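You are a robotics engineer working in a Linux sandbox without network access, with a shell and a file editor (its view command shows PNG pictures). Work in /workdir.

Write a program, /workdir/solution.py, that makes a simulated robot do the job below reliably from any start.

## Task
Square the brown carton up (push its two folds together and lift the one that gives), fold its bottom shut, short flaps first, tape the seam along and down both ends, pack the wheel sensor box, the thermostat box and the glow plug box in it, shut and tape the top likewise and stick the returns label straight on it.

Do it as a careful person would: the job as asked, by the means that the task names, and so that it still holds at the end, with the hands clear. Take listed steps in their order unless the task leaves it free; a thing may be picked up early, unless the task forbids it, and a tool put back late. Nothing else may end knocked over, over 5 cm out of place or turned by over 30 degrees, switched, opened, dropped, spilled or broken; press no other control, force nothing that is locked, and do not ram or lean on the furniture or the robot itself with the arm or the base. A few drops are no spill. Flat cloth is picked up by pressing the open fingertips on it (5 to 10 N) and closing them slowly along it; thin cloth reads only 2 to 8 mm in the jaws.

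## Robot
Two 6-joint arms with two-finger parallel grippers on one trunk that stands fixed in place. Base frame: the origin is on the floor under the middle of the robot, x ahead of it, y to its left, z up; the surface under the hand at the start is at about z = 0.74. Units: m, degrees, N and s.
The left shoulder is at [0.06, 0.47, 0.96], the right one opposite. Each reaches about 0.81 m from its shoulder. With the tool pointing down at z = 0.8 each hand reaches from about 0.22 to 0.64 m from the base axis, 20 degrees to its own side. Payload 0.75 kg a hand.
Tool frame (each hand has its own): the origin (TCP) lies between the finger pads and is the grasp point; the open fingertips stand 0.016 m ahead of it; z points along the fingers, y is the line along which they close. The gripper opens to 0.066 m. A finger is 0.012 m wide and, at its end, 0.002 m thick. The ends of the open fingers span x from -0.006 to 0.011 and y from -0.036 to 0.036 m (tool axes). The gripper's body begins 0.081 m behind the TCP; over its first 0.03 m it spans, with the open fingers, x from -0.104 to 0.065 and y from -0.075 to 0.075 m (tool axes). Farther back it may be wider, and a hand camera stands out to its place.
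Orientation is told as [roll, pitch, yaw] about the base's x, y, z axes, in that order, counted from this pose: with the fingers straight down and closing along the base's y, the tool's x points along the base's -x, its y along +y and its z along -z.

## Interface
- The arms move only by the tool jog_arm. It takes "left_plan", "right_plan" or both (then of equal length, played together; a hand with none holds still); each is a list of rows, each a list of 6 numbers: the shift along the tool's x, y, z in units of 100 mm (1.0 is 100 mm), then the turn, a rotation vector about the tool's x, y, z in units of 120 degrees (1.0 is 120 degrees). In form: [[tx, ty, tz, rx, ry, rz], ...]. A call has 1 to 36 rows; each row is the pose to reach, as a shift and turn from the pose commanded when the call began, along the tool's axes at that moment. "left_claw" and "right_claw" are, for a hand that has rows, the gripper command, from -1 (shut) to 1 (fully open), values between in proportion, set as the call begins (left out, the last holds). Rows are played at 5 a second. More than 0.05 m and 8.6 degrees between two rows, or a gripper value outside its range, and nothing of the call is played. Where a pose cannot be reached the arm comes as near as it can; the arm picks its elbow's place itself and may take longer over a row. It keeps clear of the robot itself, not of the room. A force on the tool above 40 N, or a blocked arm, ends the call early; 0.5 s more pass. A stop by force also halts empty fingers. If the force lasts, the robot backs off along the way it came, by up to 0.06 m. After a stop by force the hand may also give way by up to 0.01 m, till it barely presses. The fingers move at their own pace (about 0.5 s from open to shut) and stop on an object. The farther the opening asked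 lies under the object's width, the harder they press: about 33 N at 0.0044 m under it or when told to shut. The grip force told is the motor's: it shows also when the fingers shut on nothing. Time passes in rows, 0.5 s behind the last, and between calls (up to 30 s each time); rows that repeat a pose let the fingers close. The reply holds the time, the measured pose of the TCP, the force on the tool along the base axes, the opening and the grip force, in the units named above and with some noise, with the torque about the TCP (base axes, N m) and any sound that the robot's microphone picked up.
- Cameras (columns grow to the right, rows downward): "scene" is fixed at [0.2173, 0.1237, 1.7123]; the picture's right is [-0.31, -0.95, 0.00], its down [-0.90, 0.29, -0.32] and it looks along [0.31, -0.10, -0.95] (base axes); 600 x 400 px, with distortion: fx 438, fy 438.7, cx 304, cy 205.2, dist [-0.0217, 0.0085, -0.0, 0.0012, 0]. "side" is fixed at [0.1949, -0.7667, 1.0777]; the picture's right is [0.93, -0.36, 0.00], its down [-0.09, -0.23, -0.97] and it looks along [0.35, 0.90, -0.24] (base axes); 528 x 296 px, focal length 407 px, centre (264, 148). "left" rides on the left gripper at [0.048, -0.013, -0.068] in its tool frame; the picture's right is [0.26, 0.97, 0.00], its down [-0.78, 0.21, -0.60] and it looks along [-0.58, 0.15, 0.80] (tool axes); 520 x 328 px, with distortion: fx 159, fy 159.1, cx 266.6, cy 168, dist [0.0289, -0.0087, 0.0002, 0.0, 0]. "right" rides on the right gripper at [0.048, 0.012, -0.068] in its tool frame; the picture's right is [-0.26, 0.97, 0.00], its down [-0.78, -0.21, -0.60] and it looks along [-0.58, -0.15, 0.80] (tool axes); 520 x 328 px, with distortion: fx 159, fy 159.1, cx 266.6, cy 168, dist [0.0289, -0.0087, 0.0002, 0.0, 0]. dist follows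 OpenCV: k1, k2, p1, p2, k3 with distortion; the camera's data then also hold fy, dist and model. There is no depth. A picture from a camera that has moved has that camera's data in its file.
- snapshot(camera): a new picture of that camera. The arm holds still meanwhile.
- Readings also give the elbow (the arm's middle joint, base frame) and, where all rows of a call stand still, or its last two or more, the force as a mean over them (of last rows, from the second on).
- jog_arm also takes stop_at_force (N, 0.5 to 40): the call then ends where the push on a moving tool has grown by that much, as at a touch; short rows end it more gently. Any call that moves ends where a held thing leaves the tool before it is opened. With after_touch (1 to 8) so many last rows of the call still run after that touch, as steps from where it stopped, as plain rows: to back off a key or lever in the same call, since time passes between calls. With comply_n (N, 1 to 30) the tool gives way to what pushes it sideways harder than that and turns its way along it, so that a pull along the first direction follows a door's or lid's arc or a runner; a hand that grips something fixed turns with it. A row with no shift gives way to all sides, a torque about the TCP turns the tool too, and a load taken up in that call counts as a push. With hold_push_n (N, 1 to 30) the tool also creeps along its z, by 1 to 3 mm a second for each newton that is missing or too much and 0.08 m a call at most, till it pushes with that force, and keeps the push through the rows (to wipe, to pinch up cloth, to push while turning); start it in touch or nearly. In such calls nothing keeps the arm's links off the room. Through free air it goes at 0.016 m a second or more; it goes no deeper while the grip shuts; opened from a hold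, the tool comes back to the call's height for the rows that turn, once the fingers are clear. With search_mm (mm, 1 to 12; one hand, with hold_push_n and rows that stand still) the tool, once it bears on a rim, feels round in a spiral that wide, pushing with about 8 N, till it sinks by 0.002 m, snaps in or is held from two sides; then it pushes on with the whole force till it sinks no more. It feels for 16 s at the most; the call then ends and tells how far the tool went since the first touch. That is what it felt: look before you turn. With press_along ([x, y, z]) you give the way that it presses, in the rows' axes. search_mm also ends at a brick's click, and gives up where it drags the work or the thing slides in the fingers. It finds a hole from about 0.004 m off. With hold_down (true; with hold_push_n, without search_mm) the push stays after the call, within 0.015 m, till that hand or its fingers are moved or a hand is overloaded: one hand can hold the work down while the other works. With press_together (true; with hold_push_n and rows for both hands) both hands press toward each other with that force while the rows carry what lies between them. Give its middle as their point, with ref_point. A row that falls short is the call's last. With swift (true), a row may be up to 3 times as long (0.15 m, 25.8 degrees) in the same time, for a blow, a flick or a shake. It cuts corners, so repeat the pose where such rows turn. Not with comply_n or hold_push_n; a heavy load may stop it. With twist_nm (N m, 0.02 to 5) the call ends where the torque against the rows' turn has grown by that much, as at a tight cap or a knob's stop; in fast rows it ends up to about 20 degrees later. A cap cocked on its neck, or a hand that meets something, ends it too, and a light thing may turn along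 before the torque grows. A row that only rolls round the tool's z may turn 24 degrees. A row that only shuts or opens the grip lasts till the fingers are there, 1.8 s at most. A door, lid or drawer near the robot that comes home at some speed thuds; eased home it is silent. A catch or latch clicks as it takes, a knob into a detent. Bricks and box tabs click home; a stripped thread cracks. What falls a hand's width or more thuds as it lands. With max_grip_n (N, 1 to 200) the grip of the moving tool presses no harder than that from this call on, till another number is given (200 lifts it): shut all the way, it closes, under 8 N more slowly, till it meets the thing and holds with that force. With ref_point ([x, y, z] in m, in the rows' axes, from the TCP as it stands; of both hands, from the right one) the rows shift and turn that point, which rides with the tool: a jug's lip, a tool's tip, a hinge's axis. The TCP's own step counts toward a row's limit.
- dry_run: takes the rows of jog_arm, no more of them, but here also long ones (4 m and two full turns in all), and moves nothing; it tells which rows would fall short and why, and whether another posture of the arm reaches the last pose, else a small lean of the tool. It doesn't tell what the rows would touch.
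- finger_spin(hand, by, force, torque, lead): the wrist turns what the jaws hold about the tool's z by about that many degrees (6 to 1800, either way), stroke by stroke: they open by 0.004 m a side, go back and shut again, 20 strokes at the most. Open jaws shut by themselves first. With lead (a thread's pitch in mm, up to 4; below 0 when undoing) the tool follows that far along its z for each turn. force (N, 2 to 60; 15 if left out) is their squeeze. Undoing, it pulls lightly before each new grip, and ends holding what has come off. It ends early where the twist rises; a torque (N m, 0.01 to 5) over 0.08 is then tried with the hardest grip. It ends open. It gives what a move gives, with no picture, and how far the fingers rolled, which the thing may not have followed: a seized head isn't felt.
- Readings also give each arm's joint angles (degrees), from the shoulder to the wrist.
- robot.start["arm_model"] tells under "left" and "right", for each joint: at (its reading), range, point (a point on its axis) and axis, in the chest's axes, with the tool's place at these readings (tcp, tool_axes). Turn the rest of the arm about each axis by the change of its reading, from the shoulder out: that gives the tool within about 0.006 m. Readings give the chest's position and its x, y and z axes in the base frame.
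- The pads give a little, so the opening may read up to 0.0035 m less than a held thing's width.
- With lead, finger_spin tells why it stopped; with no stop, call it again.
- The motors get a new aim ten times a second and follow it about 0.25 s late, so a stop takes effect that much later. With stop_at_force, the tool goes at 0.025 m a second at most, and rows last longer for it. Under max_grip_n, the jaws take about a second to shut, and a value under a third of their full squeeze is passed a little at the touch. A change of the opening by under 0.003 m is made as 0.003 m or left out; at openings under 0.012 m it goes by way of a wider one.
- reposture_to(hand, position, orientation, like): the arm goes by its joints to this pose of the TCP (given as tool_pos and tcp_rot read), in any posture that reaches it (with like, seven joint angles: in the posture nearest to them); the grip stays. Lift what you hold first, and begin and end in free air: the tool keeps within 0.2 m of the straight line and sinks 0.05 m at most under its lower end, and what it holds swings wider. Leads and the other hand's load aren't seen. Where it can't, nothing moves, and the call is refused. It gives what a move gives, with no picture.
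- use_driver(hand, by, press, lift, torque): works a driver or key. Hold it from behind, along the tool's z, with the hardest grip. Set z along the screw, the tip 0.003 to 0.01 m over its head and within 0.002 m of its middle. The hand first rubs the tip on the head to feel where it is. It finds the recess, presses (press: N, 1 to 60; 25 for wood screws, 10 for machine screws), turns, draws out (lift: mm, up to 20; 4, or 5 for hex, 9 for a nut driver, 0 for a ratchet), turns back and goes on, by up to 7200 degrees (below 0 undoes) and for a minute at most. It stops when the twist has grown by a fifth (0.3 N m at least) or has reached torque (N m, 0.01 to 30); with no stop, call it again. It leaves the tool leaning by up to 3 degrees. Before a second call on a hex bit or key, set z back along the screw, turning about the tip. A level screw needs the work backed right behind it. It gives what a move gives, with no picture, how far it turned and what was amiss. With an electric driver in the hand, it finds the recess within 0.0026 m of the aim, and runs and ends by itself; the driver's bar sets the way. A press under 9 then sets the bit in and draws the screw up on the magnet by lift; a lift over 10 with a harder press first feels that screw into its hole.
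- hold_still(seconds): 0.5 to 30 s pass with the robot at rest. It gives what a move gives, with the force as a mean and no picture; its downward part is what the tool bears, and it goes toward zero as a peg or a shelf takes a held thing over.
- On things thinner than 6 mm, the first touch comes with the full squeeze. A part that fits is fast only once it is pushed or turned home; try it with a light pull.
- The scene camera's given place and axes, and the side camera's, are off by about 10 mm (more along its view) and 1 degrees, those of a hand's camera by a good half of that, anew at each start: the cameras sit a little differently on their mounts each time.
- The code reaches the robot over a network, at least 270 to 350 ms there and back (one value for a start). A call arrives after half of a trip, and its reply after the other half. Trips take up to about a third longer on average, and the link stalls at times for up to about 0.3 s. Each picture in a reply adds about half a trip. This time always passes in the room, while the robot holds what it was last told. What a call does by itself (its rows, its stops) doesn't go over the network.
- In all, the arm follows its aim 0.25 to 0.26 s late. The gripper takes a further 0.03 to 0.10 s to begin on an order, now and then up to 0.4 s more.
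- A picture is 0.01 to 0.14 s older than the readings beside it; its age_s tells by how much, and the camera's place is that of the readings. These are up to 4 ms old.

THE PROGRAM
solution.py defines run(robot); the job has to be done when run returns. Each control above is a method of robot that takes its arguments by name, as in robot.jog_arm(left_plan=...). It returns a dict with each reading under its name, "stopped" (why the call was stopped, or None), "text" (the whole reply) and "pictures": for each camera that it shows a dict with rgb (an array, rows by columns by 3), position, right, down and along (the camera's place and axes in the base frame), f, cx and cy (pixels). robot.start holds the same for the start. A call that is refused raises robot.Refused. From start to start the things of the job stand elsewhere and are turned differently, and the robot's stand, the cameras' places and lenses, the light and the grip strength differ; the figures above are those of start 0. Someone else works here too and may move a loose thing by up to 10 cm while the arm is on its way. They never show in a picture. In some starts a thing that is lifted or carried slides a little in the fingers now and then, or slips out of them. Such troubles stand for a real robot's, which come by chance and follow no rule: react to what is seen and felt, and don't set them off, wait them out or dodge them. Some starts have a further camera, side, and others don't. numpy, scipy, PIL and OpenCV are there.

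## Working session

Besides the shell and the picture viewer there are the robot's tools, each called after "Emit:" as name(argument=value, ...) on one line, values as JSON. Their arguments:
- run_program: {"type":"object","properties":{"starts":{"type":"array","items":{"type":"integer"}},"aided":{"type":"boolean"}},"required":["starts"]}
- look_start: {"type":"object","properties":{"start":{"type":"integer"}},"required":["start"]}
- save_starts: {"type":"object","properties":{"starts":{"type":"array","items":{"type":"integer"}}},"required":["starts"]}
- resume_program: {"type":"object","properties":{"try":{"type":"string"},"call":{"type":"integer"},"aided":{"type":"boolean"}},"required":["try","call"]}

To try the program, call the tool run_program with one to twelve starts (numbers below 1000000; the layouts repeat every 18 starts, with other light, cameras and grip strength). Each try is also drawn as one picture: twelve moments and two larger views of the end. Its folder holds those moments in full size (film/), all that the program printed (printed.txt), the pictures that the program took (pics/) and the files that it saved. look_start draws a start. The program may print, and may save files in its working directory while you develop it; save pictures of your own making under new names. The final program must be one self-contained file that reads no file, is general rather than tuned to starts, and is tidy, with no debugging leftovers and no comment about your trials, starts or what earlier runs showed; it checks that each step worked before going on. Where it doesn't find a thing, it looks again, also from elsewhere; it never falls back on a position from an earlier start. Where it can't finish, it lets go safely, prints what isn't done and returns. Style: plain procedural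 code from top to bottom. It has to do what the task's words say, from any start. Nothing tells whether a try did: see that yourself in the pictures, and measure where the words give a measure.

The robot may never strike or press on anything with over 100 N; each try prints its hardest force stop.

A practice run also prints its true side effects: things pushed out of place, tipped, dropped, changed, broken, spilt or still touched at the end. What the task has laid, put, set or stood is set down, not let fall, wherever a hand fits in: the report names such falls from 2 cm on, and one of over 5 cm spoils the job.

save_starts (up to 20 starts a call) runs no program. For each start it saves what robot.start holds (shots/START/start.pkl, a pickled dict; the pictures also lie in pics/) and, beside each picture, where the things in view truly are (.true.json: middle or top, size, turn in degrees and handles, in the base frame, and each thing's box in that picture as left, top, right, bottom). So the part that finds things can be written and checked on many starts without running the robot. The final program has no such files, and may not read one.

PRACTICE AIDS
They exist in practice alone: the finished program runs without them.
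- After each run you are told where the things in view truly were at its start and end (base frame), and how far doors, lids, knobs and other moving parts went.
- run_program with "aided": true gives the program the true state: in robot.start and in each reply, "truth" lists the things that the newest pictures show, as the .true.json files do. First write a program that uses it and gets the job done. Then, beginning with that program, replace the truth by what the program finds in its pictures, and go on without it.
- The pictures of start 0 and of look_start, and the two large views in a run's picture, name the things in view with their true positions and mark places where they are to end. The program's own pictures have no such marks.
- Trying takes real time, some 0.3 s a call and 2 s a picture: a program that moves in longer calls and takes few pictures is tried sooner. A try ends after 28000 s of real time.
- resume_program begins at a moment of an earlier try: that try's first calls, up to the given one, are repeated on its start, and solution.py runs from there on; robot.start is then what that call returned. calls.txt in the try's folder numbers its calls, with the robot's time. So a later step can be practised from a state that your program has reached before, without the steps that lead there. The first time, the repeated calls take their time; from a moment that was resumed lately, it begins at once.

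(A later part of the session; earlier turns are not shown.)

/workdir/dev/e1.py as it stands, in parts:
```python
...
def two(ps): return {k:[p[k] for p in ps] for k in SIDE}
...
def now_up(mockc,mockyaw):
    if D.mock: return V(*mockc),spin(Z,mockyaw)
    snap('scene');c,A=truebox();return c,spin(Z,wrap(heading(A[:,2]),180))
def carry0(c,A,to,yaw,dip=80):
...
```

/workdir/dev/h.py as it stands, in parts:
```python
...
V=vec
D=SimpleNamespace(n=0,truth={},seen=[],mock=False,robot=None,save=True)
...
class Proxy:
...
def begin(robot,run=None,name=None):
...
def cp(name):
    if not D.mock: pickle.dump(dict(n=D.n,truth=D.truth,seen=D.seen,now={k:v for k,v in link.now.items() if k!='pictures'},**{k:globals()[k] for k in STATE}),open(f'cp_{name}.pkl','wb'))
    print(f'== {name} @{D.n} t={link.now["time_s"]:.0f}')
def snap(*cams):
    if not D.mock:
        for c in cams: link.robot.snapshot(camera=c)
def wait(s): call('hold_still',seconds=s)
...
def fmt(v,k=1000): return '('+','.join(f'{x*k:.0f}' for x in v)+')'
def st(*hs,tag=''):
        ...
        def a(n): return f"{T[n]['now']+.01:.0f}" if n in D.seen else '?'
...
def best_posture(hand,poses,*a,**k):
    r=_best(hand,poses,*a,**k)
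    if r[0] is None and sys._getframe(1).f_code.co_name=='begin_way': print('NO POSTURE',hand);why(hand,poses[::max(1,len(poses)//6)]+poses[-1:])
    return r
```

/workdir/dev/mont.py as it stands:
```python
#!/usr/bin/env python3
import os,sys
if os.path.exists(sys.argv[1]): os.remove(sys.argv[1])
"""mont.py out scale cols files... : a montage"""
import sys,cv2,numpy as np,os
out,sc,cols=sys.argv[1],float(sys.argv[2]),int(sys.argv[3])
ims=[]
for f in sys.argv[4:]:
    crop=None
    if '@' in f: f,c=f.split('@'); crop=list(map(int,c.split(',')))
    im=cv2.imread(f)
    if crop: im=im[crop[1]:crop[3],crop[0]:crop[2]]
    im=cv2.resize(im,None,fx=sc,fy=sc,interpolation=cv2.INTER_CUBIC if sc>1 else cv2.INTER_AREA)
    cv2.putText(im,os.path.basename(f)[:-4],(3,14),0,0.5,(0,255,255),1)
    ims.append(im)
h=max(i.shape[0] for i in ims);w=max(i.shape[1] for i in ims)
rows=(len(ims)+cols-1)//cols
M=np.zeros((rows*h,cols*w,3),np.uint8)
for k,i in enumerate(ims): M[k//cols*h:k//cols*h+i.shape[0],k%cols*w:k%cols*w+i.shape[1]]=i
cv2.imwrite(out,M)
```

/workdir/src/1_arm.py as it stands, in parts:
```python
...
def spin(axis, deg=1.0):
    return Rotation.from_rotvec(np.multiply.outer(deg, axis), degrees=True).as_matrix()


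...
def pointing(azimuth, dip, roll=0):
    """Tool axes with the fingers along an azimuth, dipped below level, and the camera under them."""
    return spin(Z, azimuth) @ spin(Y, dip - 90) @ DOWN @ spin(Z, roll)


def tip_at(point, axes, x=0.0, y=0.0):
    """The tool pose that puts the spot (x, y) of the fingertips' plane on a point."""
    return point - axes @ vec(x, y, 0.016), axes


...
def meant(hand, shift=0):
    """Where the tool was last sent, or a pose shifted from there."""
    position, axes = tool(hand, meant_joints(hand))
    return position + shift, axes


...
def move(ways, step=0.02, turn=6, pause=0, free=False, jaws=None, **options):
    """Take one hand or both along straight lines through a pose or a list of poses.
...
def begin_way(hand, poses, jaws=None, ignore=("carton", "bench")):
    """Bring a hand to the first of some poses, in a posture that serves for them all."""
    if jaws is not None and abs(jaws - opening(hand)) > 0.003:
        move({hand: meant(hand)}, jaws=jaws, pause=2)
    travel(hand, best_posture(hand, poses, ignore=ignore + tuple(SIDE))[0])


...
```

View /workdir/v/a.png

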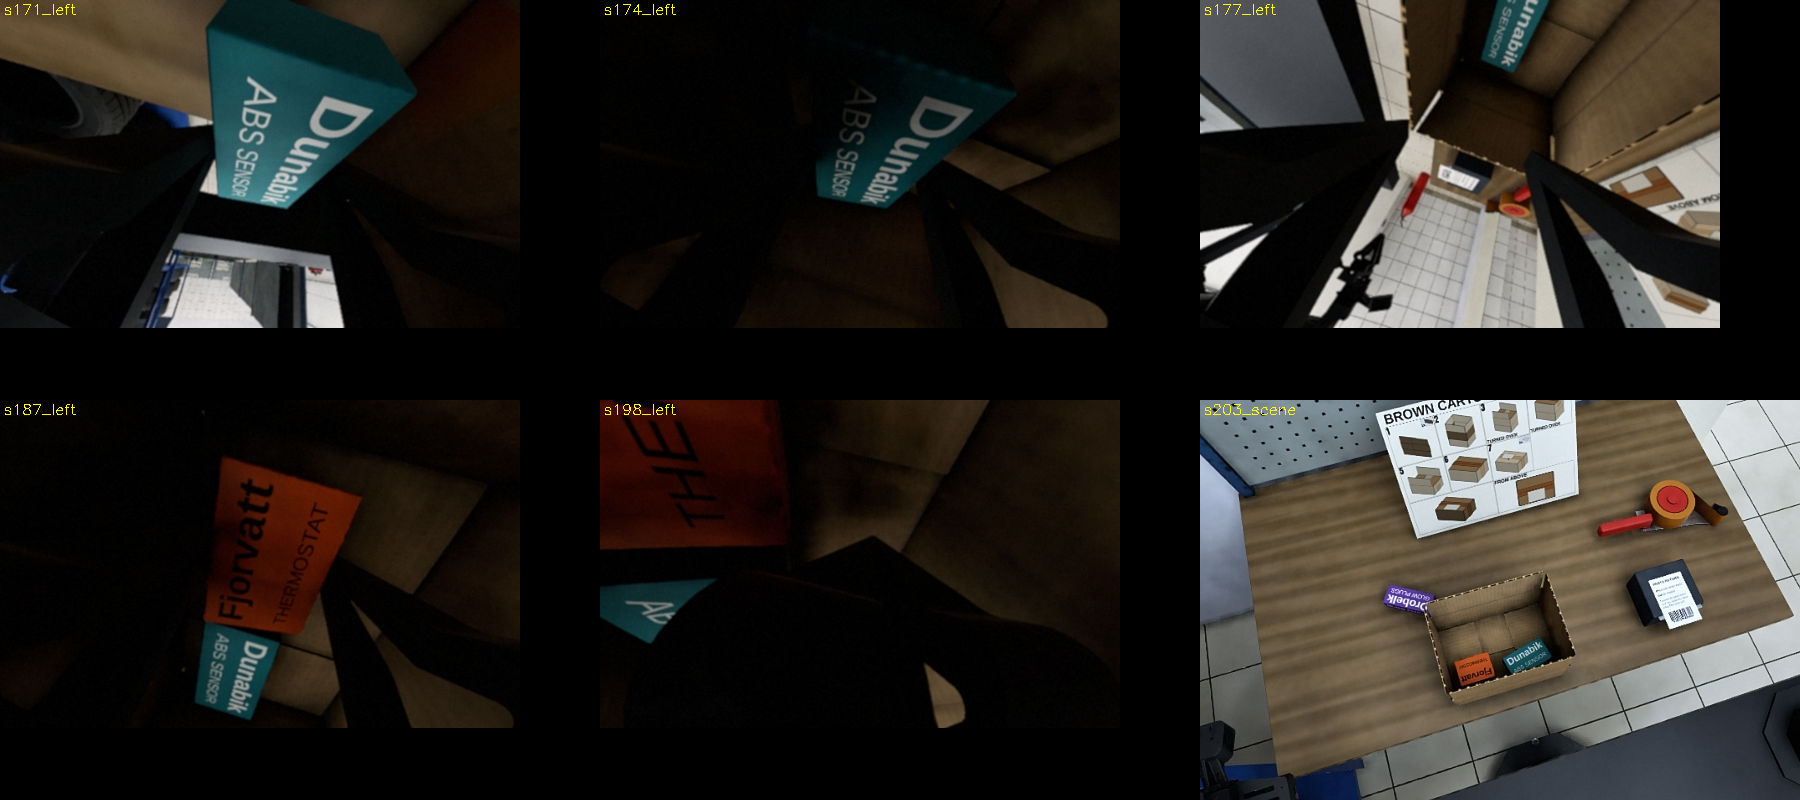

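```bash
cd /workdir && cat >> dev/e1.py <<'E'
def pack0(n,c,A,x,y,pitch,tilt):
    k='left';t=D.truth[n];b=V(*t['centre']);H=t['size'][2];g=b+Z*(H/2-.004)
    o=[]
    for f in(0,180):
        R=pointing(t['yaw']+f,90-pitch);w=[(g+Z*.05,R),(g,R)];o.append((best_posture(k,w,ignore=('bench',))[1],w))
    w=max(o,key=lambda a:a[0])[1];begin_way(k,w,.066);move({k:w},step=.008);move({k:w[1]},jaws=0,pause=6,max_grip_n=14);move({k:w[0]},free=True);st(k)
    R=A@spin(Y,tilt)@pointing(-90,90-pitch);z=.749+(H-.004)*cos(tilt)+t['size'][1]/2*abs(sin(tilt))
    P=c*V(1,1,0)+A@V(x,y,0);w=[(P+Z*.99,R),(P+Z*z,R)]
    arm[k].held=np.array([[0,0,.015,.03],[.03,0,.015,.035],[-.03,0,.015,.035]]);arm[k].weight=1
    begin_way(k,w);move({k:w},step=.012);st(k);print(D.truth[n]['centre'],D.truth[n]['tilt'])
    move({k:w[1]},jaws=t['size'][1]+.012,pause=3);arm[k].held=np.zeros((0,4));arm[k].weight=0;move({k:w[0]},step=.015,free=True);snap('left');st();print(fmt((V(*D.truth[n]['centre'])-c)@A),D.truth[n]['yaw'],D.truth[n]['tilt'])
def short0(c,T,most):
    def fl(a,off=0):
        o={}
        for k,s in SIDE.items():
            d=-T[:,0]*s;R=T@pointing(0 if s>0 else 150,np.interp(a,(0,90,150),(45,55,75)));f=Z*cos(a)-d*sin(a);n=d*cos(a)+Z*sin(a)
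            o[k]=tip_at(c+Z*.0465+d*.1215+T[:,1]*.015*(s<0)+f*np.interp(a,(90,135),(.06,.04))+n*(.002+off),R,np.interp(a,(30,60),(-.006,.006)))
        return o
    for k in SIDE: begin_way(k,two([fl(0,.025),fl(60),fl(most)])[k],0)
    move(two([fl(t) for t in np.arange(0,most+1,5)]));wait(12);st(*SIDE)
    move(two([fl(t) for t in np.arange(most,49,-10)]),free=True);st()
E
cat > solution.py <<'E'
import sys; sys.path.insert(0,'/workdir/dev')
from e1 import *
def run(robot):
    begin(robot,'050_start0','packed')
    c,A=now_up((.426,.062,.792),0)
    pack0('glow plug box',c,A,.031,0,20,-20)
    c,A=carry0(*now_up(c,0),(.44,-.066),38);cp('work')
    T=A@spin(Z,-90)
    short0(c,T,125);cp('short')
    def lg(k,a,off=0):
        s=SIDE[k];d=T[:,1]*s;R=T@(pointing(-20,40) if s>0 else pointing(90,45));f=Z*cos(a)-d*sin(a);n=d*cos(a)+Z*sin(a)
        return tip_at(c+T@V(-.09 if s>0 else -.05,0,.0505)+d*.087+f*(.075 if s>0 else np.interp(a,(45,90),(.07,.05)))+n*(.008+off),R)
    begin_way('left',[lg('left',0,.02),lg('left',60)])
    wedge=lambda z:tip_at(c+T@V(0,.012,.0485+z),T@pointing(90,78))
    begin_way('right',[wedge(.06),wedge(-.012)],.066)
    for z in(.02,.01,0,-.006,-.012): move({'right':wedge(z)},step=.005);st('right',tag=z)
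    snap('right','side')
    for a in(20,40,60): move({'left':[lg('left',t) for t in range(a-20,a+1,5)]});st('left',tag=a)
    snap('left')
    move({'right':[wedge(.03),(wedge(.12)[0]-T[:,1]*.03,wedge(0)[1])]},step=.01,free=True);st();snap('left','scene')
    cp('far')
E
python3 dev/mock.py
```

```text
NO POSTURE left
   (598,224,814) (31,61,38,-20,81,93) carton 0.017
   (598,224,764) (31,66,39,-21,76,95) carton 0.006
   (598,224,764) (31,66,39,-21,76,95) carton 0.006
TROUBLE a pose is out of the left hand's reach [('run', 6), ('pack0', 129), ('begin_way', 342), ('travel', 330)]
```

```bash
cd /workdir && sed -i "s/.031,0,20,-20/.031,0,10,-20/" solution.py && python3 dev/mock.py
```

```text
NO POSTURE left
   (598,224,814) (28,61,37,-10,82,88) carton 0.031
   (598,224,764) (28,65,39,-10,76,89) bench 0.009
   (598,224,764) (28,65,39,-10,76,89) bench 0.009
TROUBLE a pose is out of the left hand's reach [('run', 6), ('pack0', 129), ('begin_way', 342), ('travel', 330)]
```

```bash
cd /workdir && python3 - <<'E'
s=open('dev/e1.py').read()
s=s.replace("""    for f in(0,180):
        R=pointing(t['yaw']+f,90-pitch);w""","""    for f,ln in product((0,180),(0,-8,8)):
        R=spin(Z,t['yaw']+f)@spin(X,ln)@pointing(0,90-pitch);w""")
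open('dev/e1.py','w').write(s)
E
python3 dev/mock.py
```

```text
[0.598, 0.224, 0.754] 0
(172,162,-38) 59.0 0
carried (440,-66,792) 38.0
== work @220 t=52
NO POSTURE left
   (339,63,906) (57,12,118,-35,6,39) carton 0.027
   (393,-6,887) (56,29,91,-6,22,9) carton -0.055
   (388,1,832) (56,38,81,-2,38,5) carton -0.049
   (388,1,832) (56,38,81,-2,38,5) carton -0.049
TROUBLE a pose is out of the left hand's reach [('run', 9), ('short0', 142), ('begin_way', 342), ('travel', 330)]
```

```bash
cd /workdir && sed -i 's/np.interp(a,(0,90,150),(45,55,75)));f=Z/np.interp(a,(0,90,150),(55,60,75)));f=Z/' dev/e1.py && python3 dev/mock.py
```

```text
[0.598, 0.224, 0.754] 0
(172,162,-38) 59.0 0
carried (440,-66,792) 38.0
== work @220 t=52
== short @227 t=83
== far @239 t=108
```

Emit:
resume_program(try="050_start0", call=203, aided=true)

```text
start 0: the program ran to its end; ended at 736 s after 45 calls; force stops 0; side effects: none; picture: runs/051_start0/film.png
truly, at the start (base frame, m): brown carton middle [0.48, 0.065, 0.742], turned -90.0 degrees; wheel sensor box middle [0.374, 0.247, 0.758], turned -176.0 degrees; brown carton inside top [0.435, 0.065, 0.828], turned -90.0 degrees; thermostat box middle [0.511, 0.342, 0.76], turned -53.0 degrees; glow plug box middle [0.623, 0.282, 0.754], turned 59.0 degrees; returns label middle [0.405, -0.33, 0.815], turned -90.0 degrees; brown carton back bottom flap middle [0.386, -0.105, 0.752], turned to 0.0 degrees (shut 90.0, open 0.0); brown carton right bottom flap middle [0.39, -0.14, 0.745], turned to -0.0 degrees (shut 90.0, open 0.0); brown carton front bottom flap middle [0.386, 0.065, 0.742], turned to 0.0 degrees (shut 90.0, open 0.0); brown carton back wall middle [0.48, -0.105, 0.752], turned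 to 178.0 degrees (shut 90.0, open 0.0); brown carton left bottom flap middle [0.39, 0.1, 0.749], turned to 0.0 degrees (shut 90.0, open 0.0); brown carton left wall middle [0.48, 0.1, 0.749], turned to 2.0 degrees (shut 90.0, open 0.0); brown carton back top flap middle [0.574, -0.105, 0.752], turned to 0.0 degrees (shut 90.0, open 0.0); brown carton right top flap middle [0.57, -0.14, 0.745], turned to -0.0 degrees (shut 90.0, open 0.0); brown carton front top flap middle [0.574, 0.065, 0.742], turned to 0.0 degrees (shut 90.0, open 0.0); brown carton left top flap middle [0.57, 0.1, 0.749], turned to 0.0 degrees (shut 90.0, open 0.0)
truly, at the end (base frame, m): brown carton middle [0.528, -0.005, 0.792], turned -63.0 degrees; wheel sensor box middle [0.442, -0.11, 0.765], turned -49.0 degrees; brown carton inside top [0.451, -0.045, 0.748], turned -63.0 degrees; thermostat box middle [0.396, -0.004, 0.767], turned 118.0 degrees; glow plug box middle [0.488, -0.029, 0.761], turned -63.0 degrees; returns label middle [0.405, -0.33, 0.815], turned -90.0 degrees; brown carton left top flap middle [0.414, 0.026, 0.854], turned to 69.3 degrees (shut 90.0, open 0.0); brown carton back top flap middle [0.374, -0.087, 0.886], turned to -1.3 degrees (shut 90.0, open 0.0); brown carton left wall middle [0.395, 0.062, 0.792], turned to 89.3 degrees (shut 90.0, open 0.0); brown carton front top flap middle [0.529, -0.005, 0.886], turned to -1.4 degrees (shut 90.0, open 0.0); brown carton right top flap middle [0.488, -0.118, 0.854], turned to 70.2 degrees (shut 90.0, open 0.0); brown carton left bottom flap middle [0.415, 0.024, 0.746], turned to 89.8 degrees (shut 90.0, open 0.0); brown carton back wall middle [0.375, -0.087, 0.792], turned to 90.7 degrees (shut 90.0, open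 0.0); brown carton back bottom flap middle [0.413, -0.067, 0.742], turned to 90.1 degrees (shut 90.0, open 0.0); brown carton front bottom flap middle [0.49, -0.025, 0.742], turned to 90.1 degrees (shut 90.0, open 0.0); brown carton right wall middle [0.507, -0.154, 0.792], turned to 89.3 degrees (shut 90.0, open 0.0)
truly, parts that move: brown carton back bottom flap turns from 90 (shut) to 0 (open) degrees: 0 at the start, 0 to 90.4 on the way, 90.1 at the end; brown carton right bottom flap turns from 90 (shut) to 0 (open) degrees: -0 at the start, -0 to 92 on the way, 89.8 at the end; brown carton front bottom flap turns from 90 (shut) to 0 (open) degrees: 0 at the start, 0 to 90.3 on the way, 90.1 at the end; brown carton back wall turns from 90 (shut) to 0 (open) degrees: 178 at the start, 90.7 to 178 on the way, 90.7 at the end; brown carton left bottom flap turns from 90 (shut) to 0 (open) degrees: 0 at the start, 0 to 91.4 on the way, 89.8 at the end; brown carton left wall turns from 90 (shut) to 0 (open) degrees: 2 at the start, 2 to 89.3 on the way, 89.3 at the end; brown carton back top flap turns from 90 (shut) to 0 (open) degrees: 0 at the start, -5 to 1.1 on the way, -1.3 at the end; brown carton right top flap turns from 90 (shut) to 0 (open) degrees: -0 at the start, -0 to 116.8 on the way, 70.2 at the end
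[208] l:e=(0,0,0) F=(0,-0,-6) o=46.7 C=(512,62,792) y-91 t90 w=89 b:90/90/90/90 t:1/?/-1/1
[210] l:e=(-3,-2,1) F=(1,-2,2) o=46.7 C=(512,62,792) y-91 t90 w=89 b:90/90/90/90 t:?/1/-1/1
[0.458, 0.06, 0.774] 28
[213] C=(512,62,792) y-91 t90 w=89 b:90/90/90/? t:1/1/-1/1
(40,-2,-31) -91.0 0
[221] l:e=(-0,2,-3) F=(-1,4,2) o=2.6 r:e=(1,0,-3) F=(0,1,8) o=2.6 C=(508,-12,792) y-52 t90 w=89 b:90/90/90/? t:0/0/-1/1
carried (440,-66,792) 37.7
== work @224 t=671
[230] l:e=(4,-2,6) F=(-4,5,3) o=0.0 r:e=(-5,6,5) F=(-10,-4,3) o=0.0 C=(508,-11,792) y-52 t90 w=89 b:90/90/90/? t:116/117/-1/1
[231] C=(508,-11,792) y-52 t90 w=89 b:90/90/90/? t:69/70/-1/1
== short @231 t=706
[235]0.02 r:e=(0,1,0) F=(1,1,4) o=65.8 C=(529,-2,792) y-62 t90 w=89 b:?/90/90/90 t:69/76/-2/1
[236]0.01 r:e=(-1,-0,2) F=(-1,-3,6) o=65.8 C=(529,-2,792) y-62 t90 w=89 b:90/90/90/90 t:69/83/-2/-0
[237]0 r:e=(1,1,7) F=(1,1,9) o=65.8 C=(529,-2,792) y-62 t90 w=89 b:90/90/90/90 t:69/86/-2/-3
[238]-0.006 r:e=(1,1,3) F=(2,3,5) o=65.8 C=(529,-2,792) y-62 t90 w=89 b:90/90/90/90 t:69/93/-2/-5
[239]-0.012 r:e=(1,1,3) F=(2,2,5) o=65.8 C=(529,-2,792) y-62 t90 w=89 b:90/90/90/90 t:69/98/-2/-5
[242]20 l:e=(4,2,1) F=(8,-4,-3) o=0.0 C=(529,-2,792) y-62 t90 w=89 b:90/90/90/90 t:69/98/-1/-5
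[243]40 l:e=(3,0,-0) F=(1,-1,3) o=0.0 C=(529,-2,792) y-62 t90 w=89 b:?/90/90/90 t:69/98/-1/-5
[244]60 l:e=(3,1,-0) F=(1,0,2) o=0.0 C=(529,-2,792) y-62 t90 w=89 b:?/90/90/90 t:69/98/-1/-5
[246] C=(528,-5,792) y-63 t90 w=89 b:90/?/90/90 t:69/70/-1/-1
== far @248 t=735
```

```bash
cd /workdir && python3 - <<'E'
s=open('solution.py').read()
a=s.index("    begin(robot");b=s.index("    def lg")
s=s[:a]+"""    begin(robot,'051_start0','short')
    c,A=V(.44,-.066,.792),spin(Z,37.7);T=A@spin(Z,-90)
    move({k:meant(k,T@V(-s*.05,0,.07)) for k,s in SIDE.items()},free=True)
"""+s[b:]
open('solution.py','w').write(s)
E
python3 dev/mock.py
```

```text
== far @244 t=27
```

Emit:
resume_program(try="051_start0", call=231, aided=true)

```text
start 0: the program crashed; ended at 736 s after 16 calls; force stops 0; side effects: returns carton front top is still touched; returns carton left top is still touched; returns carton right top is still touched; picture: runs/052_start0/film.png
truly, at the start (base frame, m): brown carton middle [0.48, 0.065, 0.742], turned -90.0 degrees; wheel sensor box middle [0.374, 0.247, 0.758], turned -176.0 degrees; brown carton inside top [0.435, 0.065, 0.828], turned -90.0 degrees; thermostat box middle [0.511, 0.342, 0.76], turned -53.0 degrees; glow plug box middle [0.623, 0.282, 0.754], turned 59.0 degrees; returns label middle [0.405, -0.33, 0.815], turned -90.0 degrees; brown carton back bottom flap middle [0.386, -0.105, 0.752], turned to 0.0 degrees (shut 90.0, open 0.0); brown carton right bottom flap middle [0.39, -0.14, 0.745], turned to -0.0 degrees (shut 90.0, open 0.0); brown carton front bottom flap middle [0.386, 0.065, 0.742], turned to 0.0 degrees (shut 90.0, open 0.0); brown carton back wall middle [0.48, -0.105, 0.752],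 turned to 178.0 degrees (shut 90.0, open 0.0); brown carton left bottom flap middle [0.39, 0.1, 0.749], turned to 0.0 degrees (shut 90.0, open 0.0); brown carton left wall middle [0.48, 0.1, 0.749], turned to 2.0 degrees (shut 90.0, open 0.0); brown carton back top flap middle [0.574, -0.105, 0.752], turned to 0.0 degrees (shut 90.0, open 0.0); brown carton right top flap middle [0.57, -0.14, 0.745], turned to -0.0 degrees (shut 90.0, open 0.0); brown carton front top flap middle [0.574, 0.065, 0.742], turned to 0.0 degrees (shut 90.0, open 0.0); brown carton left top flap middle [0.57, 0.1, 0.749], turned to 0.0 degrees (shut 90.0, open 0.0)
truly, at the end (base frame, m): brown carton middle [0.496, -0.031, 0.797], turned -53.0 degrees; wheel sensor box middle [0.427, -0.144, 0.771], turned -41.0 degrees; brown carton inside top [0.427, -0.084, 0.752], turned -53.0 degrees; thermostat box middle [0.362, -0.05, 0.769], turned 126.0 degrees; glow plug box middle [0.46, -0.06, 0.766], turned -52.0 degrees; returns label middle [0.405, -0.33, 0.815], turned -90.0 degrees; brown carton front top flap middle [0.474, -0.043, 0.883], turned to 34.2 degrees (shut 90.0, open 0.0); brown carton right top flap middle [0.472, -0.143, 0.849], turned to 87.1 degrees (shut 90.0, open 0.0); brown carton left top flap middle [0.376, -0.017, 0.844], turned to 85.1 degrees (shut 90.0, open 0.0); brown carton back top flap middle [0.353, -0.129, 0.89], turned to 1.1 degrees (shut 90.0, open 0.0); brown carton back wall middle [0.355, -0.132, 0.797], turned to 89.0 degrees (shut 90.0, open 0.0); brown carton front bottom flap middle [0.462, -0.058, 0.746], turned to 90.1 degrees (shut 90.0, open 0.0); brown carton back bottom flap middle [0.39, -0.108, 0.746], turned to 90.1 degrees (shut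 90.0, open 0.0); brown carton left wall middle [0.352, 0.016, 0.792], turned to 90.9 degrees (shut 90.0, open 0.0); brown carton right bottom flap middle [0.474, -0.146, 0.753], turned to 89.9 degrees (shut 90.0, open 0.0); brown carton left bottom flap middle [0.378, -0.021, 0.747], turned to 89.9 degrees (shut 90.0, open 0.0)
truly, parts that move: brown carton back bottom flap turns from 90 (shut) to 0 (open) degrees: 0 at the start, 0 to 90.3 on the way, 90.1 at the end; brown carton right bottom flap turns from 90 (shut) to 0 (open) degrees: -0 at the start, -0 to 90 on the way, 89.9 at the end; brown carton front bottom flap turns from 90 (shut) to 0 (open) degrees: 0 at the start, 0 to 90.3 on the way, 90.1 at the end; brown carton back wall turns from 90 (shut) to 0 (open) degrees: 178 at the start, 89 to 178 on the way, 89 at the end; brown carton left bottom flap turns from 90 (shut) to 0 (open) degrees: 0 at the start, 0 to 90 on the way, 89.9 at the end; brown carton left wall turns from 90 (shut) to 0 (open) degrees: 2 at the start, 2 to 90.9 on the way, 90.9 at the end; brown carton back top flap turns from 90 (shut) to 0 (open) degrees: 0 at the start, 0 to 1.1 on the way, 1.1 at the end; brown carton right top flap turns from 90 (shut) to 0 (open) degrees: -0 at the start, -0 to 116.8 on the way, 87.1 at the end
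[236]0.02 r:e=(1,-2,1) F=(0,1,2) o=65.8 C=(508,-11,792) y-52 t90 w=89 b:?/90/90/90 t:69/70/-1/1
[237]0.01 r:e=(1,-1,2) F=(-1,0,7) o=64.4 C=(509,-11,792) y-52 t90 w=89 b:?/90/90/90 t:70/75/-1/1
[238]0 r:e=(1,-1,7) F=(-1,-1,12) o=61.5 C=(509,-11,792) y-52 t90 w=89 b:?/90/90/90 t:74/79/-1/1
[239]-0.006 r:e=(1,-1,10) F=(-3,-2,12) o=60.3 C=(509,-11,792) y-52 t90 w=89 b:90/90/90/90 t:76/81/-1/1
[240]-0.012 r:e=(2,-1,10) F=(-3,-2,11) o=58.0 C=(509,-10,792) y-52 t90 w=89 b:90/90/90/90 t:80/85/-1/1
[243]20 l:e=(6,5,1) F=(10,-4,-2) o=0.0 C=(509,-10,792) y-52 t90 w=89 b:90/90/90/90 t:80/85/10/1
[244]40 l:e=(20,12,9) F=(8,9,11) o=0.0 C=(510,-11,792) y-52 t90 w=90 b:90/90/90/90 t:81/85/16/1
[245]60 l:e=(28,13,22) F=(9,11,16) o=0.0 C=(511,-14,792) y-51 t90 w=91 b:90/90/90/90 t:82/86/26/1
[247] ['stopped in row 10 (right hand): the arm was blocked (hand on something outside); the commanded pose is now the measured one']
Traceback (most recent call last):
  File "solution.py", line 17, in run
    move({'right':[wedge(.03),(wedge(.12)[0]-T[:,1]*.03,wedge(0)[1])]},step=.01,free=True);st();snap('left','scene')
    ~~~~^^^^^^^^^^^^^^^^^^^^^^^^^^^^^^^^^^^^^^^^^^^^^^^^^^^^^^^^^^^^^^^^^^^^^^^^^^^^^^^^^^
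  File "/workdir/src/1_arm.py", line 244, in move
    follow({hand: path[1:] + path[-1:] * pause for hand, path in paths.items()}, **options)
    ~~~~~~^^^^^^^^^^^^^^^^^^^^^^^^^^^^^^^^^^^^^^^^^^^^^^^^^^^^^^^^^^^^^^^^^^^^^^^^^^^^^^^^^
  File "/workdir/src/1_arm.py", line 221, in follow
    raise Trouble(reply["stopped"] or "a move fell short")
h.Trouble: stopped in row 10 (right hand): the arm was blocked (hand on something outside); the commanded pose is now the measured one
```

```bash
cd /workdir
cat > solution.py <<'E'
import sys; sys.path.insert(0,'/workdir/dev')
from e1 import *
def run(robot):
    begin(robot,'051_start0','short')
    c,A=V(.44,-.066,.792),spin(Z,37.7);T=A@spin(Z,-90)
    move({k:meant(k,T@V(-s*.05,0,.07)) for k,s in SIDE.items()},free=True)
    P=lambda u,v,z:c+T@V(u,v,.0485+z)
    def lg(k,a,off=0):
        s=SIDE[k];d=T[:,1]*s;R=T@(pointing(-20,50) if s>0 else pointing(90,45));f=Z*cos(a)-d*sin(a);n=d*cos(a)+Z*sin(a)
        return tip_at(c+T@V(-.06 if s>0 else .0,0,.0505)+d*.087+f*(.075 if s>0 else np.interp(a,(45,90),(.07,.05)))+n*(.008+off),R)
    fork=lambda s,z=-.003,u=0:tip_at(P(-.09+u,.045-.01*s,z),T@pointing(-10-10*s,55,35+50*s),0,-.035)
    hold=lambda z:tip_at(P(.065,.015,z),T@pointing(150,55),.004)
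    begin_way('right',[hold(.12),hold(-.006)]);move({'right':hold(-.006)},step=.012)
    begin_way('left',[fork(0,.03,-.09),fork(0,.03),fork(0),fork(1)],.066)
    move({'left':[fork(0,.03),fork(0)]},step=.01);st(*SIDE);snap('right','side')
    for s in(.25,.5,.75,1): move({'left':[fork(s-.125),fork(s)]});st('left',tag=s)
    move({'right':hold(.12)},free=True);st();snap('right','side')
    begin_way('right',[lg('right',0,.02),lg('right',45),lg('right',90)]);move({'right':[lg('right',a) for a in range(0,91,5)]});st('right');snap('side')
    move({'left':[fork(1,.004),fork(1,.012,-.05),fork(1,.06,-.09)]},step=.01,free=True);st()
    begin_way('left',[lg('left',10,.02),lg('left',90)],0);move({'left':[lg('left',a) for a in range(10,91,5)]});st('left');snap('side')
    cp('long')
E
python3 dev/mock.py
```

```text
NO POSTURE right
   (340,-143,924) (55,1,129,-64,14,76) carton 0.024
   (397,-99,909) (52,14,115,-54,12,63) carton -0.032
   (402,-96,862) (51,21,116,-93,10,102) carton -0.054
   (402,-96,862) (51,21,116,-93,10,102) carton -0.054
TROUBLE a pose is out of the right hand's reach [('run', 18), ('begin_way', 342), ('travel', 330)]
```

```bash
cd /workdir && sed -i 's/pointing(90,45)/pointing(105,58)/' solution.py && python3 dev/mock.py
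```

```text
== long @248 t=46
```

Emit:
resume_program(try="051_start0", call=231, aided=true)

```text
start 0: the program crashed; ended at 729 s after 11 calls; force stops 0; side effects: returns carton left top is still touched; returns carton right top is still touched; returns carton front top is still touched; picture: runs/053_start0/film.png
truly, at the start (base frame, m): brown carton middle [0.48, 0.065, 0.742], turned -90.0 degrees; wheel sensor box middle [0.374, 0.247, 0.758], turned -176.0 degrees; brown carton inside top [0.435, 0.065, 0.828], turned -90.0 degrees; thermostat box middle [0.511, 0.342, 0.76], turned -53.0 degrees; glow plug box middle [0.623, 0.282, 0.754], turned 59.0 degrees; returns label middle [0.405, -0.33, 0.815], turned -90.0 degrees; brown carton back bottom flap middle [0.386, -0.105, 0.752], turned to 0.0 degrees (shut 90.0, open 0.0); brown carton right bottom flap middle [0.39, -0.14, 0.745], turned to -0.0 degrees (shut 90.0, open 0.0); brown carton front bottom flap middle [0.386, 0.065, 0.742], turned to 0.0 degrees (shut 90.0, open 0.0); brown carton back wall middle [0.48, -0.105, 0.752], turned to 178.0 degrees (shut 90.0, open 0.0); brown carton left bottom flap middle [0.39, 0.1, 0.749], turned to 0.0 degrees (shut 90.0, open 0.0); brown carton left wall middle [0.48, 0.1, 0.749], turned to 2.0 degrees (shut 90.0, open 0.0); brown carton back top flap middle [0.574, -0.105, 0.752], turned to 0.0 degrees (shut 90.0, open 0.0); brown carton right top flap middle [0.57, -0.14, 0.745], turned to -0.0 degrees (shut 90.0, open 0.0); brown carton front top flap middle [0.574, 0.065, 0.742], turned to 0.0 degrees (shut 90.0, open 0.0); brown carton left top flap middle [0.57, 0.1, 0.749], turned to 0.0 degrees (shut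 90.0, open 0.0)
truly, at the end (base frame, m): brown carton middle [0.493, -0.031, 0.792], turned -56.0 degrees; wheel sensor box middle [0.42, -0.145, 0.765], turned -42.0 degrees; brown carton inside top [0.421, -0.079, 0.748], turned -56.0 degrees; thermostat box middle [0.362, -0.045, 0.767], turned 125.0 degrees; glow plug box middle [0.456, -0.059, 0.761], turned -57.0 degrees; returns label middle [0.405, -0.33, 0.815], turned -90.0 degrees; brown carton right top flap middle [0.465, -0.146, 0.831], turned to 101.0 degrees (shut 90.0, open 0.0); brown carton front top flap middle [0.487, -0.035, 0.886], turned to 10.3 degrees (shut 90.0, open 0.0); brown carton left top flap middle [0.377, -0.014, 0.831], turned to 101.4 degrees (shut 90.0, open 0.0); brown carton right wall middle [0.489, -0.181, 0.792], turned to 89.3 degrees (shut 90.0, open 0.0); brown carton right bottom flap middle [0.465, -0.146, 0.746], turned to 89.9 degrees (shut 90.0, open 0.0); brown carton left wall middle [0.353, 0.021, 0.792], turned to 89.3 degrees (shut 90.0, open 0.0); brown carton front bottom flap middle [0.457, -0.055, 0.742], turned to 90.1 degrees (shut 90.0, open 0.0); brown carton left bottom flap middle [0.378, -0.015, 0.746], turned to 89.9 degrees (shut 90.0, open 0.0); brown carton back top flap middle [0.35, -0.129, 0.886], turned to -0.1 degrees (shut 90.0, open 0.0); brown carton back bottom flap middle [0.386, -0.105, 0.742], turned to 90.1 degrees (shut 90.0, open 0.0)
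truly, parts that move: brown carton back bottom flap turns from 90 (shut) to 0 (open) degrees: 0 at the start, 0 to 90.2 on the way, 90.1 at the end; brown carton right bottom flap turns from 90 (shut) to 0 (open) degrees: -0 at the start, -0 to 89.9 on the way, 89.9 at the end; brown carton front bottom flap turns from 90 (shut) to 0 (open) degrees: 0 at the start, 0 to 90.2 on the way, 90.1 at the end; brown carton back wall turns from 90 (shut) to 0 (open) degrees: 178 at the start, 90.7 to 178 on the way, 90.7 at the end; brown carton left bottom flap turns from 90 (shut) to 0 (open) degrees: 0 at the start, 0 to 89.9 on the way, 89.9 at the end; brown carton left wall turns from 90 (shut) to 0 (open) degrees: 2 at the start, 2 to 89.3 on the way, 89.3 at the end; brown carton back top flap turns from 90 (shut) to 0 (open) degrees: 0 at the start, -0.1 to 1.1 on the way, -0.1 at the end; brown carton right top flap turns from 90 (shut) to 0 (open) degrees: -0 at the start, -0 to 101 on the way, 101 at the end
[237] l:e=(-2,0,3) F=(2,-0,6) o=65.5 r:e=(0,3,2) F=(1,-0,5) o=0.0 C=(508,-11,792) y-52 t90 w=89 b:90/90/90/90 t:94/98/1/-0
[240]0.25 l:e=(3,5,-0) F=(-4,8,2) o=65.8 C=(508,-15,792) y-53 t90 w=89 b:90/90/90/90 t:101/98/7/-0
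[241]0.5 l:e=(5,7,-1) F=(-3,9,2) o=65.5 C=(498,-25,792) y-53 t90 w=89 b:90/90/90/? t:100/98/9/-0
[242] ['stopped in row 4 (left hand): the arm was blocked (hand on something outside); the commanded pose is now the measured one']
Traceback (most recent call last):
  File "solution.py", line 16, in run
    for s in(.25,.5,.75,1): move({'left':[fork(s-.125),fork(s)]});st('left',tag=s)
                            ~~~~^^^^^^^^^^^^^^^^^^^^^^^^^^^^^^^^^
  File "/workdir/src/1_arm.py", line 244, in move
    follow({hand: path[1:] + path[-1:] * pause for hand, path in paths.items()}, **options)
    ~~~~~~^^^^^^^^^^^^^^^^^^^^^^^^^^^^^^^^^^^^^^^^^^^^^^^^^^^^^^^^^^^^^^^^^^^^^^^^^^^^^^^^^
  File "/workdir/src/1_arm.py", line 221, in follow
    raise Trouble(reply["stopped"] or "a move fell short")
h.Trouble: stopped in row 4 (left hand): the arm was blocked (hand on something outside); the commanded pose is now the measured one
```

```bash
cd /workdir/runs/053_start0; ls . film; python3 ../../dev/mont.py ../../v/a.png 1.6 2 s238_right.png s239_side.png; python3 - <<'E'
import cv2,numpy as np
a=cv2.imread('/workdir/v/a.png');b=cv2.imread('film.png')[600:]
b=cv2.resize(b,(a.shape[1],int(b.shape[0]*a.shape[1]/b.shape[1])))
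cv2.imwrite('/workdir/v/a.png',np.vstack([a,b]))
E
```

```text
.:
calls.txt
film
film.png
pics
printed.txt
s238_right.pkl
s238_right.png
s239_side.pkl
s239_side.png
solution.py

film:
00_704s.png
01_704s.png
02_704s.png
03_704s.png
04_704s.png
05_704s.png
06_729s.png
07_729s.png
08_729s.png
09_729s.png
10_729s.png
11_729s.png
```

View /workdir/v/a.png

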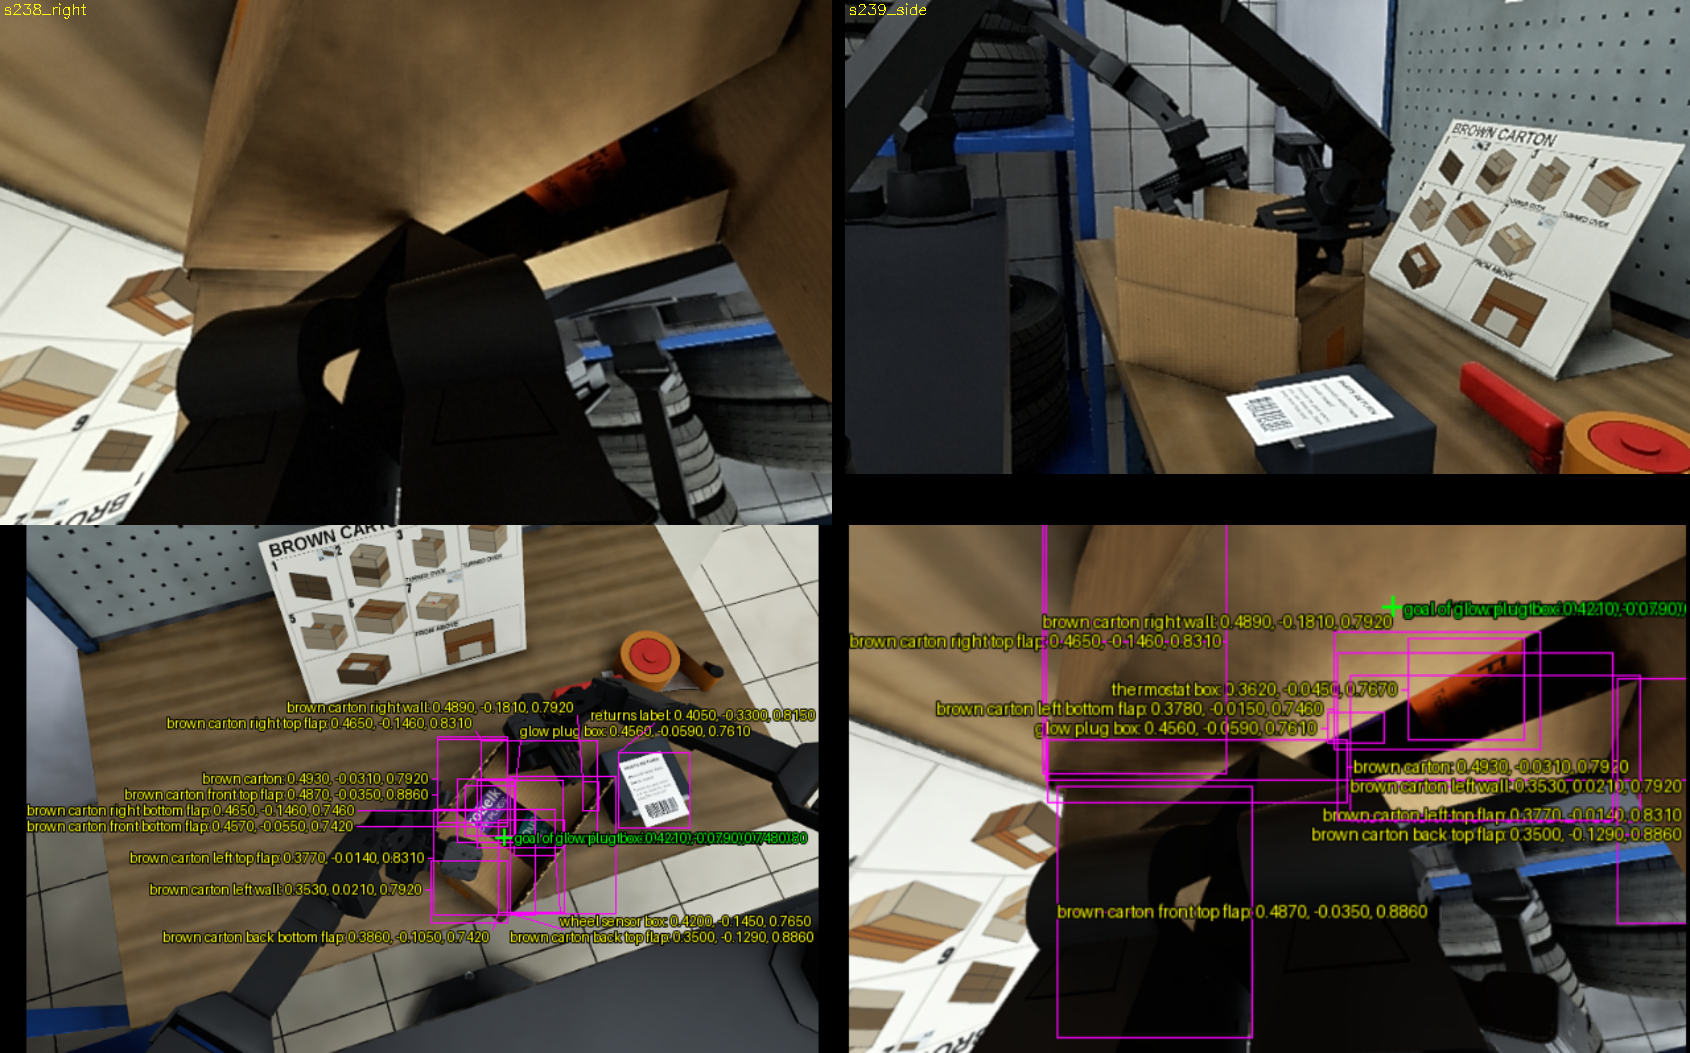

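```bash
cd /workdir; cat > /tmp/t.py <<'E'
import sys; sys.path.insert(0,'/workdir/dev')
from e1 import *
P=lambda u,v,z:V(u,v,z)
fork=lambda s,z=-.003,u=0:tip_at(P(-.09+u,.045-.01*s,z),pointing(-10-10*s,55,35+50*s),0,-.035)
hold=lambda z:tip_at(P(.065,.015,z),pointing(150,55),.004)
for s,a,dv in((0,1,0),(.25,7,.009),(.5,9,.025)):
    p,R=fork(s);p=p+Y*dv
    print(s,[fmt((V(-.12,.087-l*sin(a),.002+l*cos(a))-p)@R) for l in(0,.03,.06,.085)],'outer tip',fmt(p+R@V(0,.033,.016)))
    p,R=hold(-.004);p=p+Y*dv*.6
    print('   right',[fmt((V(u,.087-.085*sin(a),.002+.085*cos(a))-p)@R) for u in(.12,.08,.04,0)])
E
python3 /tmp/t.py; grep -h "l:e" runs/030_start0/printed.txt | head -8; grep -h "l:e" runs/029_start0/printed.txt
```

```text
0 ['(43,-21,-9)', '(29,-12,-34)', '(14,-2,-58)', '(2,6,-79)'] outer tip (-49,94,19)
   right ['(-38,-89,-66)', '(-66,-69,-46)', '(-95,-49,-26)', '(-123,-29,-6)']
0.25 ['(39,-36,-9)', '(25,-26,-33)', '(10,-15,-57)', '(-2,-6,-77)'] outer tip (-40,87,26)
   right ['(-32,-76,-69)', '(-60,-56,-49)', '(-89,-36,-29)', '(-117,-16,-10)']
0.5 ['(24,-50,-8)', '(12,-37,-32)', '(-1,-24,-55)', '(-12,-13,-75)'] outer tip (-35,85,31)
   right ['(-26,-65,-72)', '(-55,-45,-53)', '(-83,-25,-33)', '(-112,-5,-13)']
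[63] l:e=(-1,-1,1) F=(-4,8,-0) o=2.9 C=(453,-87,876) y-1 t90 w=88 b:94/94/0/-0 t:1/?/1/0
[71] l:e=(3,-2,7) F=(2,-3,7) o=0.0 r:e=(3,1,10) F=(2,4,9) o=0.0 C=(456,-95,876) y-2 t90 w=88 b:94/94/81/84 t:1/?/6/-2
[76] l:e=(3,0,6) F=(-3,9,3) o=60.6 r:e=(3,-0,5) F=(1,1,7) o=0.0 C=(456,-98,876) y-4 t90 w=90 b:94/94/86/77 t:1/?/6/0
[77] l:e=(3,-2,13) F=(1,-2,11) o=60.3 r:e=(3,-1,2) F=(1,1,4) o=0.0 C=(456,-99,876) y-4 t90 w=90 b:94/94/89/90 t:1/?/6/-0
[78] l:e=(2,-2,12) F=(1,-0,11) o=60.3 C=(455,-99,876) y-4 t90 w=90 b:94/94/90/91 t:1/?/6/-1
[45]140 l:e=(-3,-5,4) F=(-6,3,2) o=0.0 r:e=(-2,5,7) F=(-5,-2,2) o=0.0 C=(317,0,876) y-90 t90 w=89 b:134/132/0/-0 t:1/0/2/?
[48]150 l:e=(-3,-5,3) F=(-4,1,2) o=0.0 r:e=(-3,6,5) F=(-5,-3,2) o=0.0 C=(317,1,876) y-90 t90 w=89 b:144/143/0/-0 t:1/0/2/?
[52]160 l:e=(-3,-6,5) F=(6,-10,1) o=0.0 r:e=(-2,5,5) F=(7,10,0) o=0.0 C=(317,1,876) y-90 t90 w=89 b:153/153/0/-0 t:1/0/2/?
[55]170 l:e=(-6,-12,8) F=(7,-18,3) o=0.0 r:e=(-6,12,7) F=(8,19,1) o=0.0 C=(314,0,876) y-90 t90 w=89 b:153/153/0/-0 t:1/0/?/-0
```

```bash
cd /workdir && python3 - <<'E'
s=open('solution.py').read()
s=s.replace("fork=lambda s,z=-.003,u=0:tip_at(P(-.09+u,.045-.01*s,z),T@pointing(-10-10*s,55,35+50*s),0,-.035)","fork=lambda s,z=-.003,u=0,o=.066:tip_at(P(-.085+u,.042,z),T@pointing(10+15*s,33,25+45*s),0,-.002-o/2)")
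s=s.replace("    move({'right':hold(.12)},free=True)","    for o in(.05,.04,.03,.02): move({'left':fork(1,o=o)},jaws=o,pause=2);st('left',tag=o)\n    move({'right':hold(.12)},free=True)")
s=s.replace("[fork(1,.004),fork(1,.012,-.05),fork(1,.06,-.09)]","[fork(1,.004,0,.02),fork(1,.012,-.05,.02),fork(1,.06,-.09,.02)]").replace("P(.065,.015,z),T@pointing(150,55)","P(.08,-.01,z),T@pointing(155,42)")
open('solution.py','w').write(s)
E
python3 dev/mock.py
```

```text
== long @252 t=52
```

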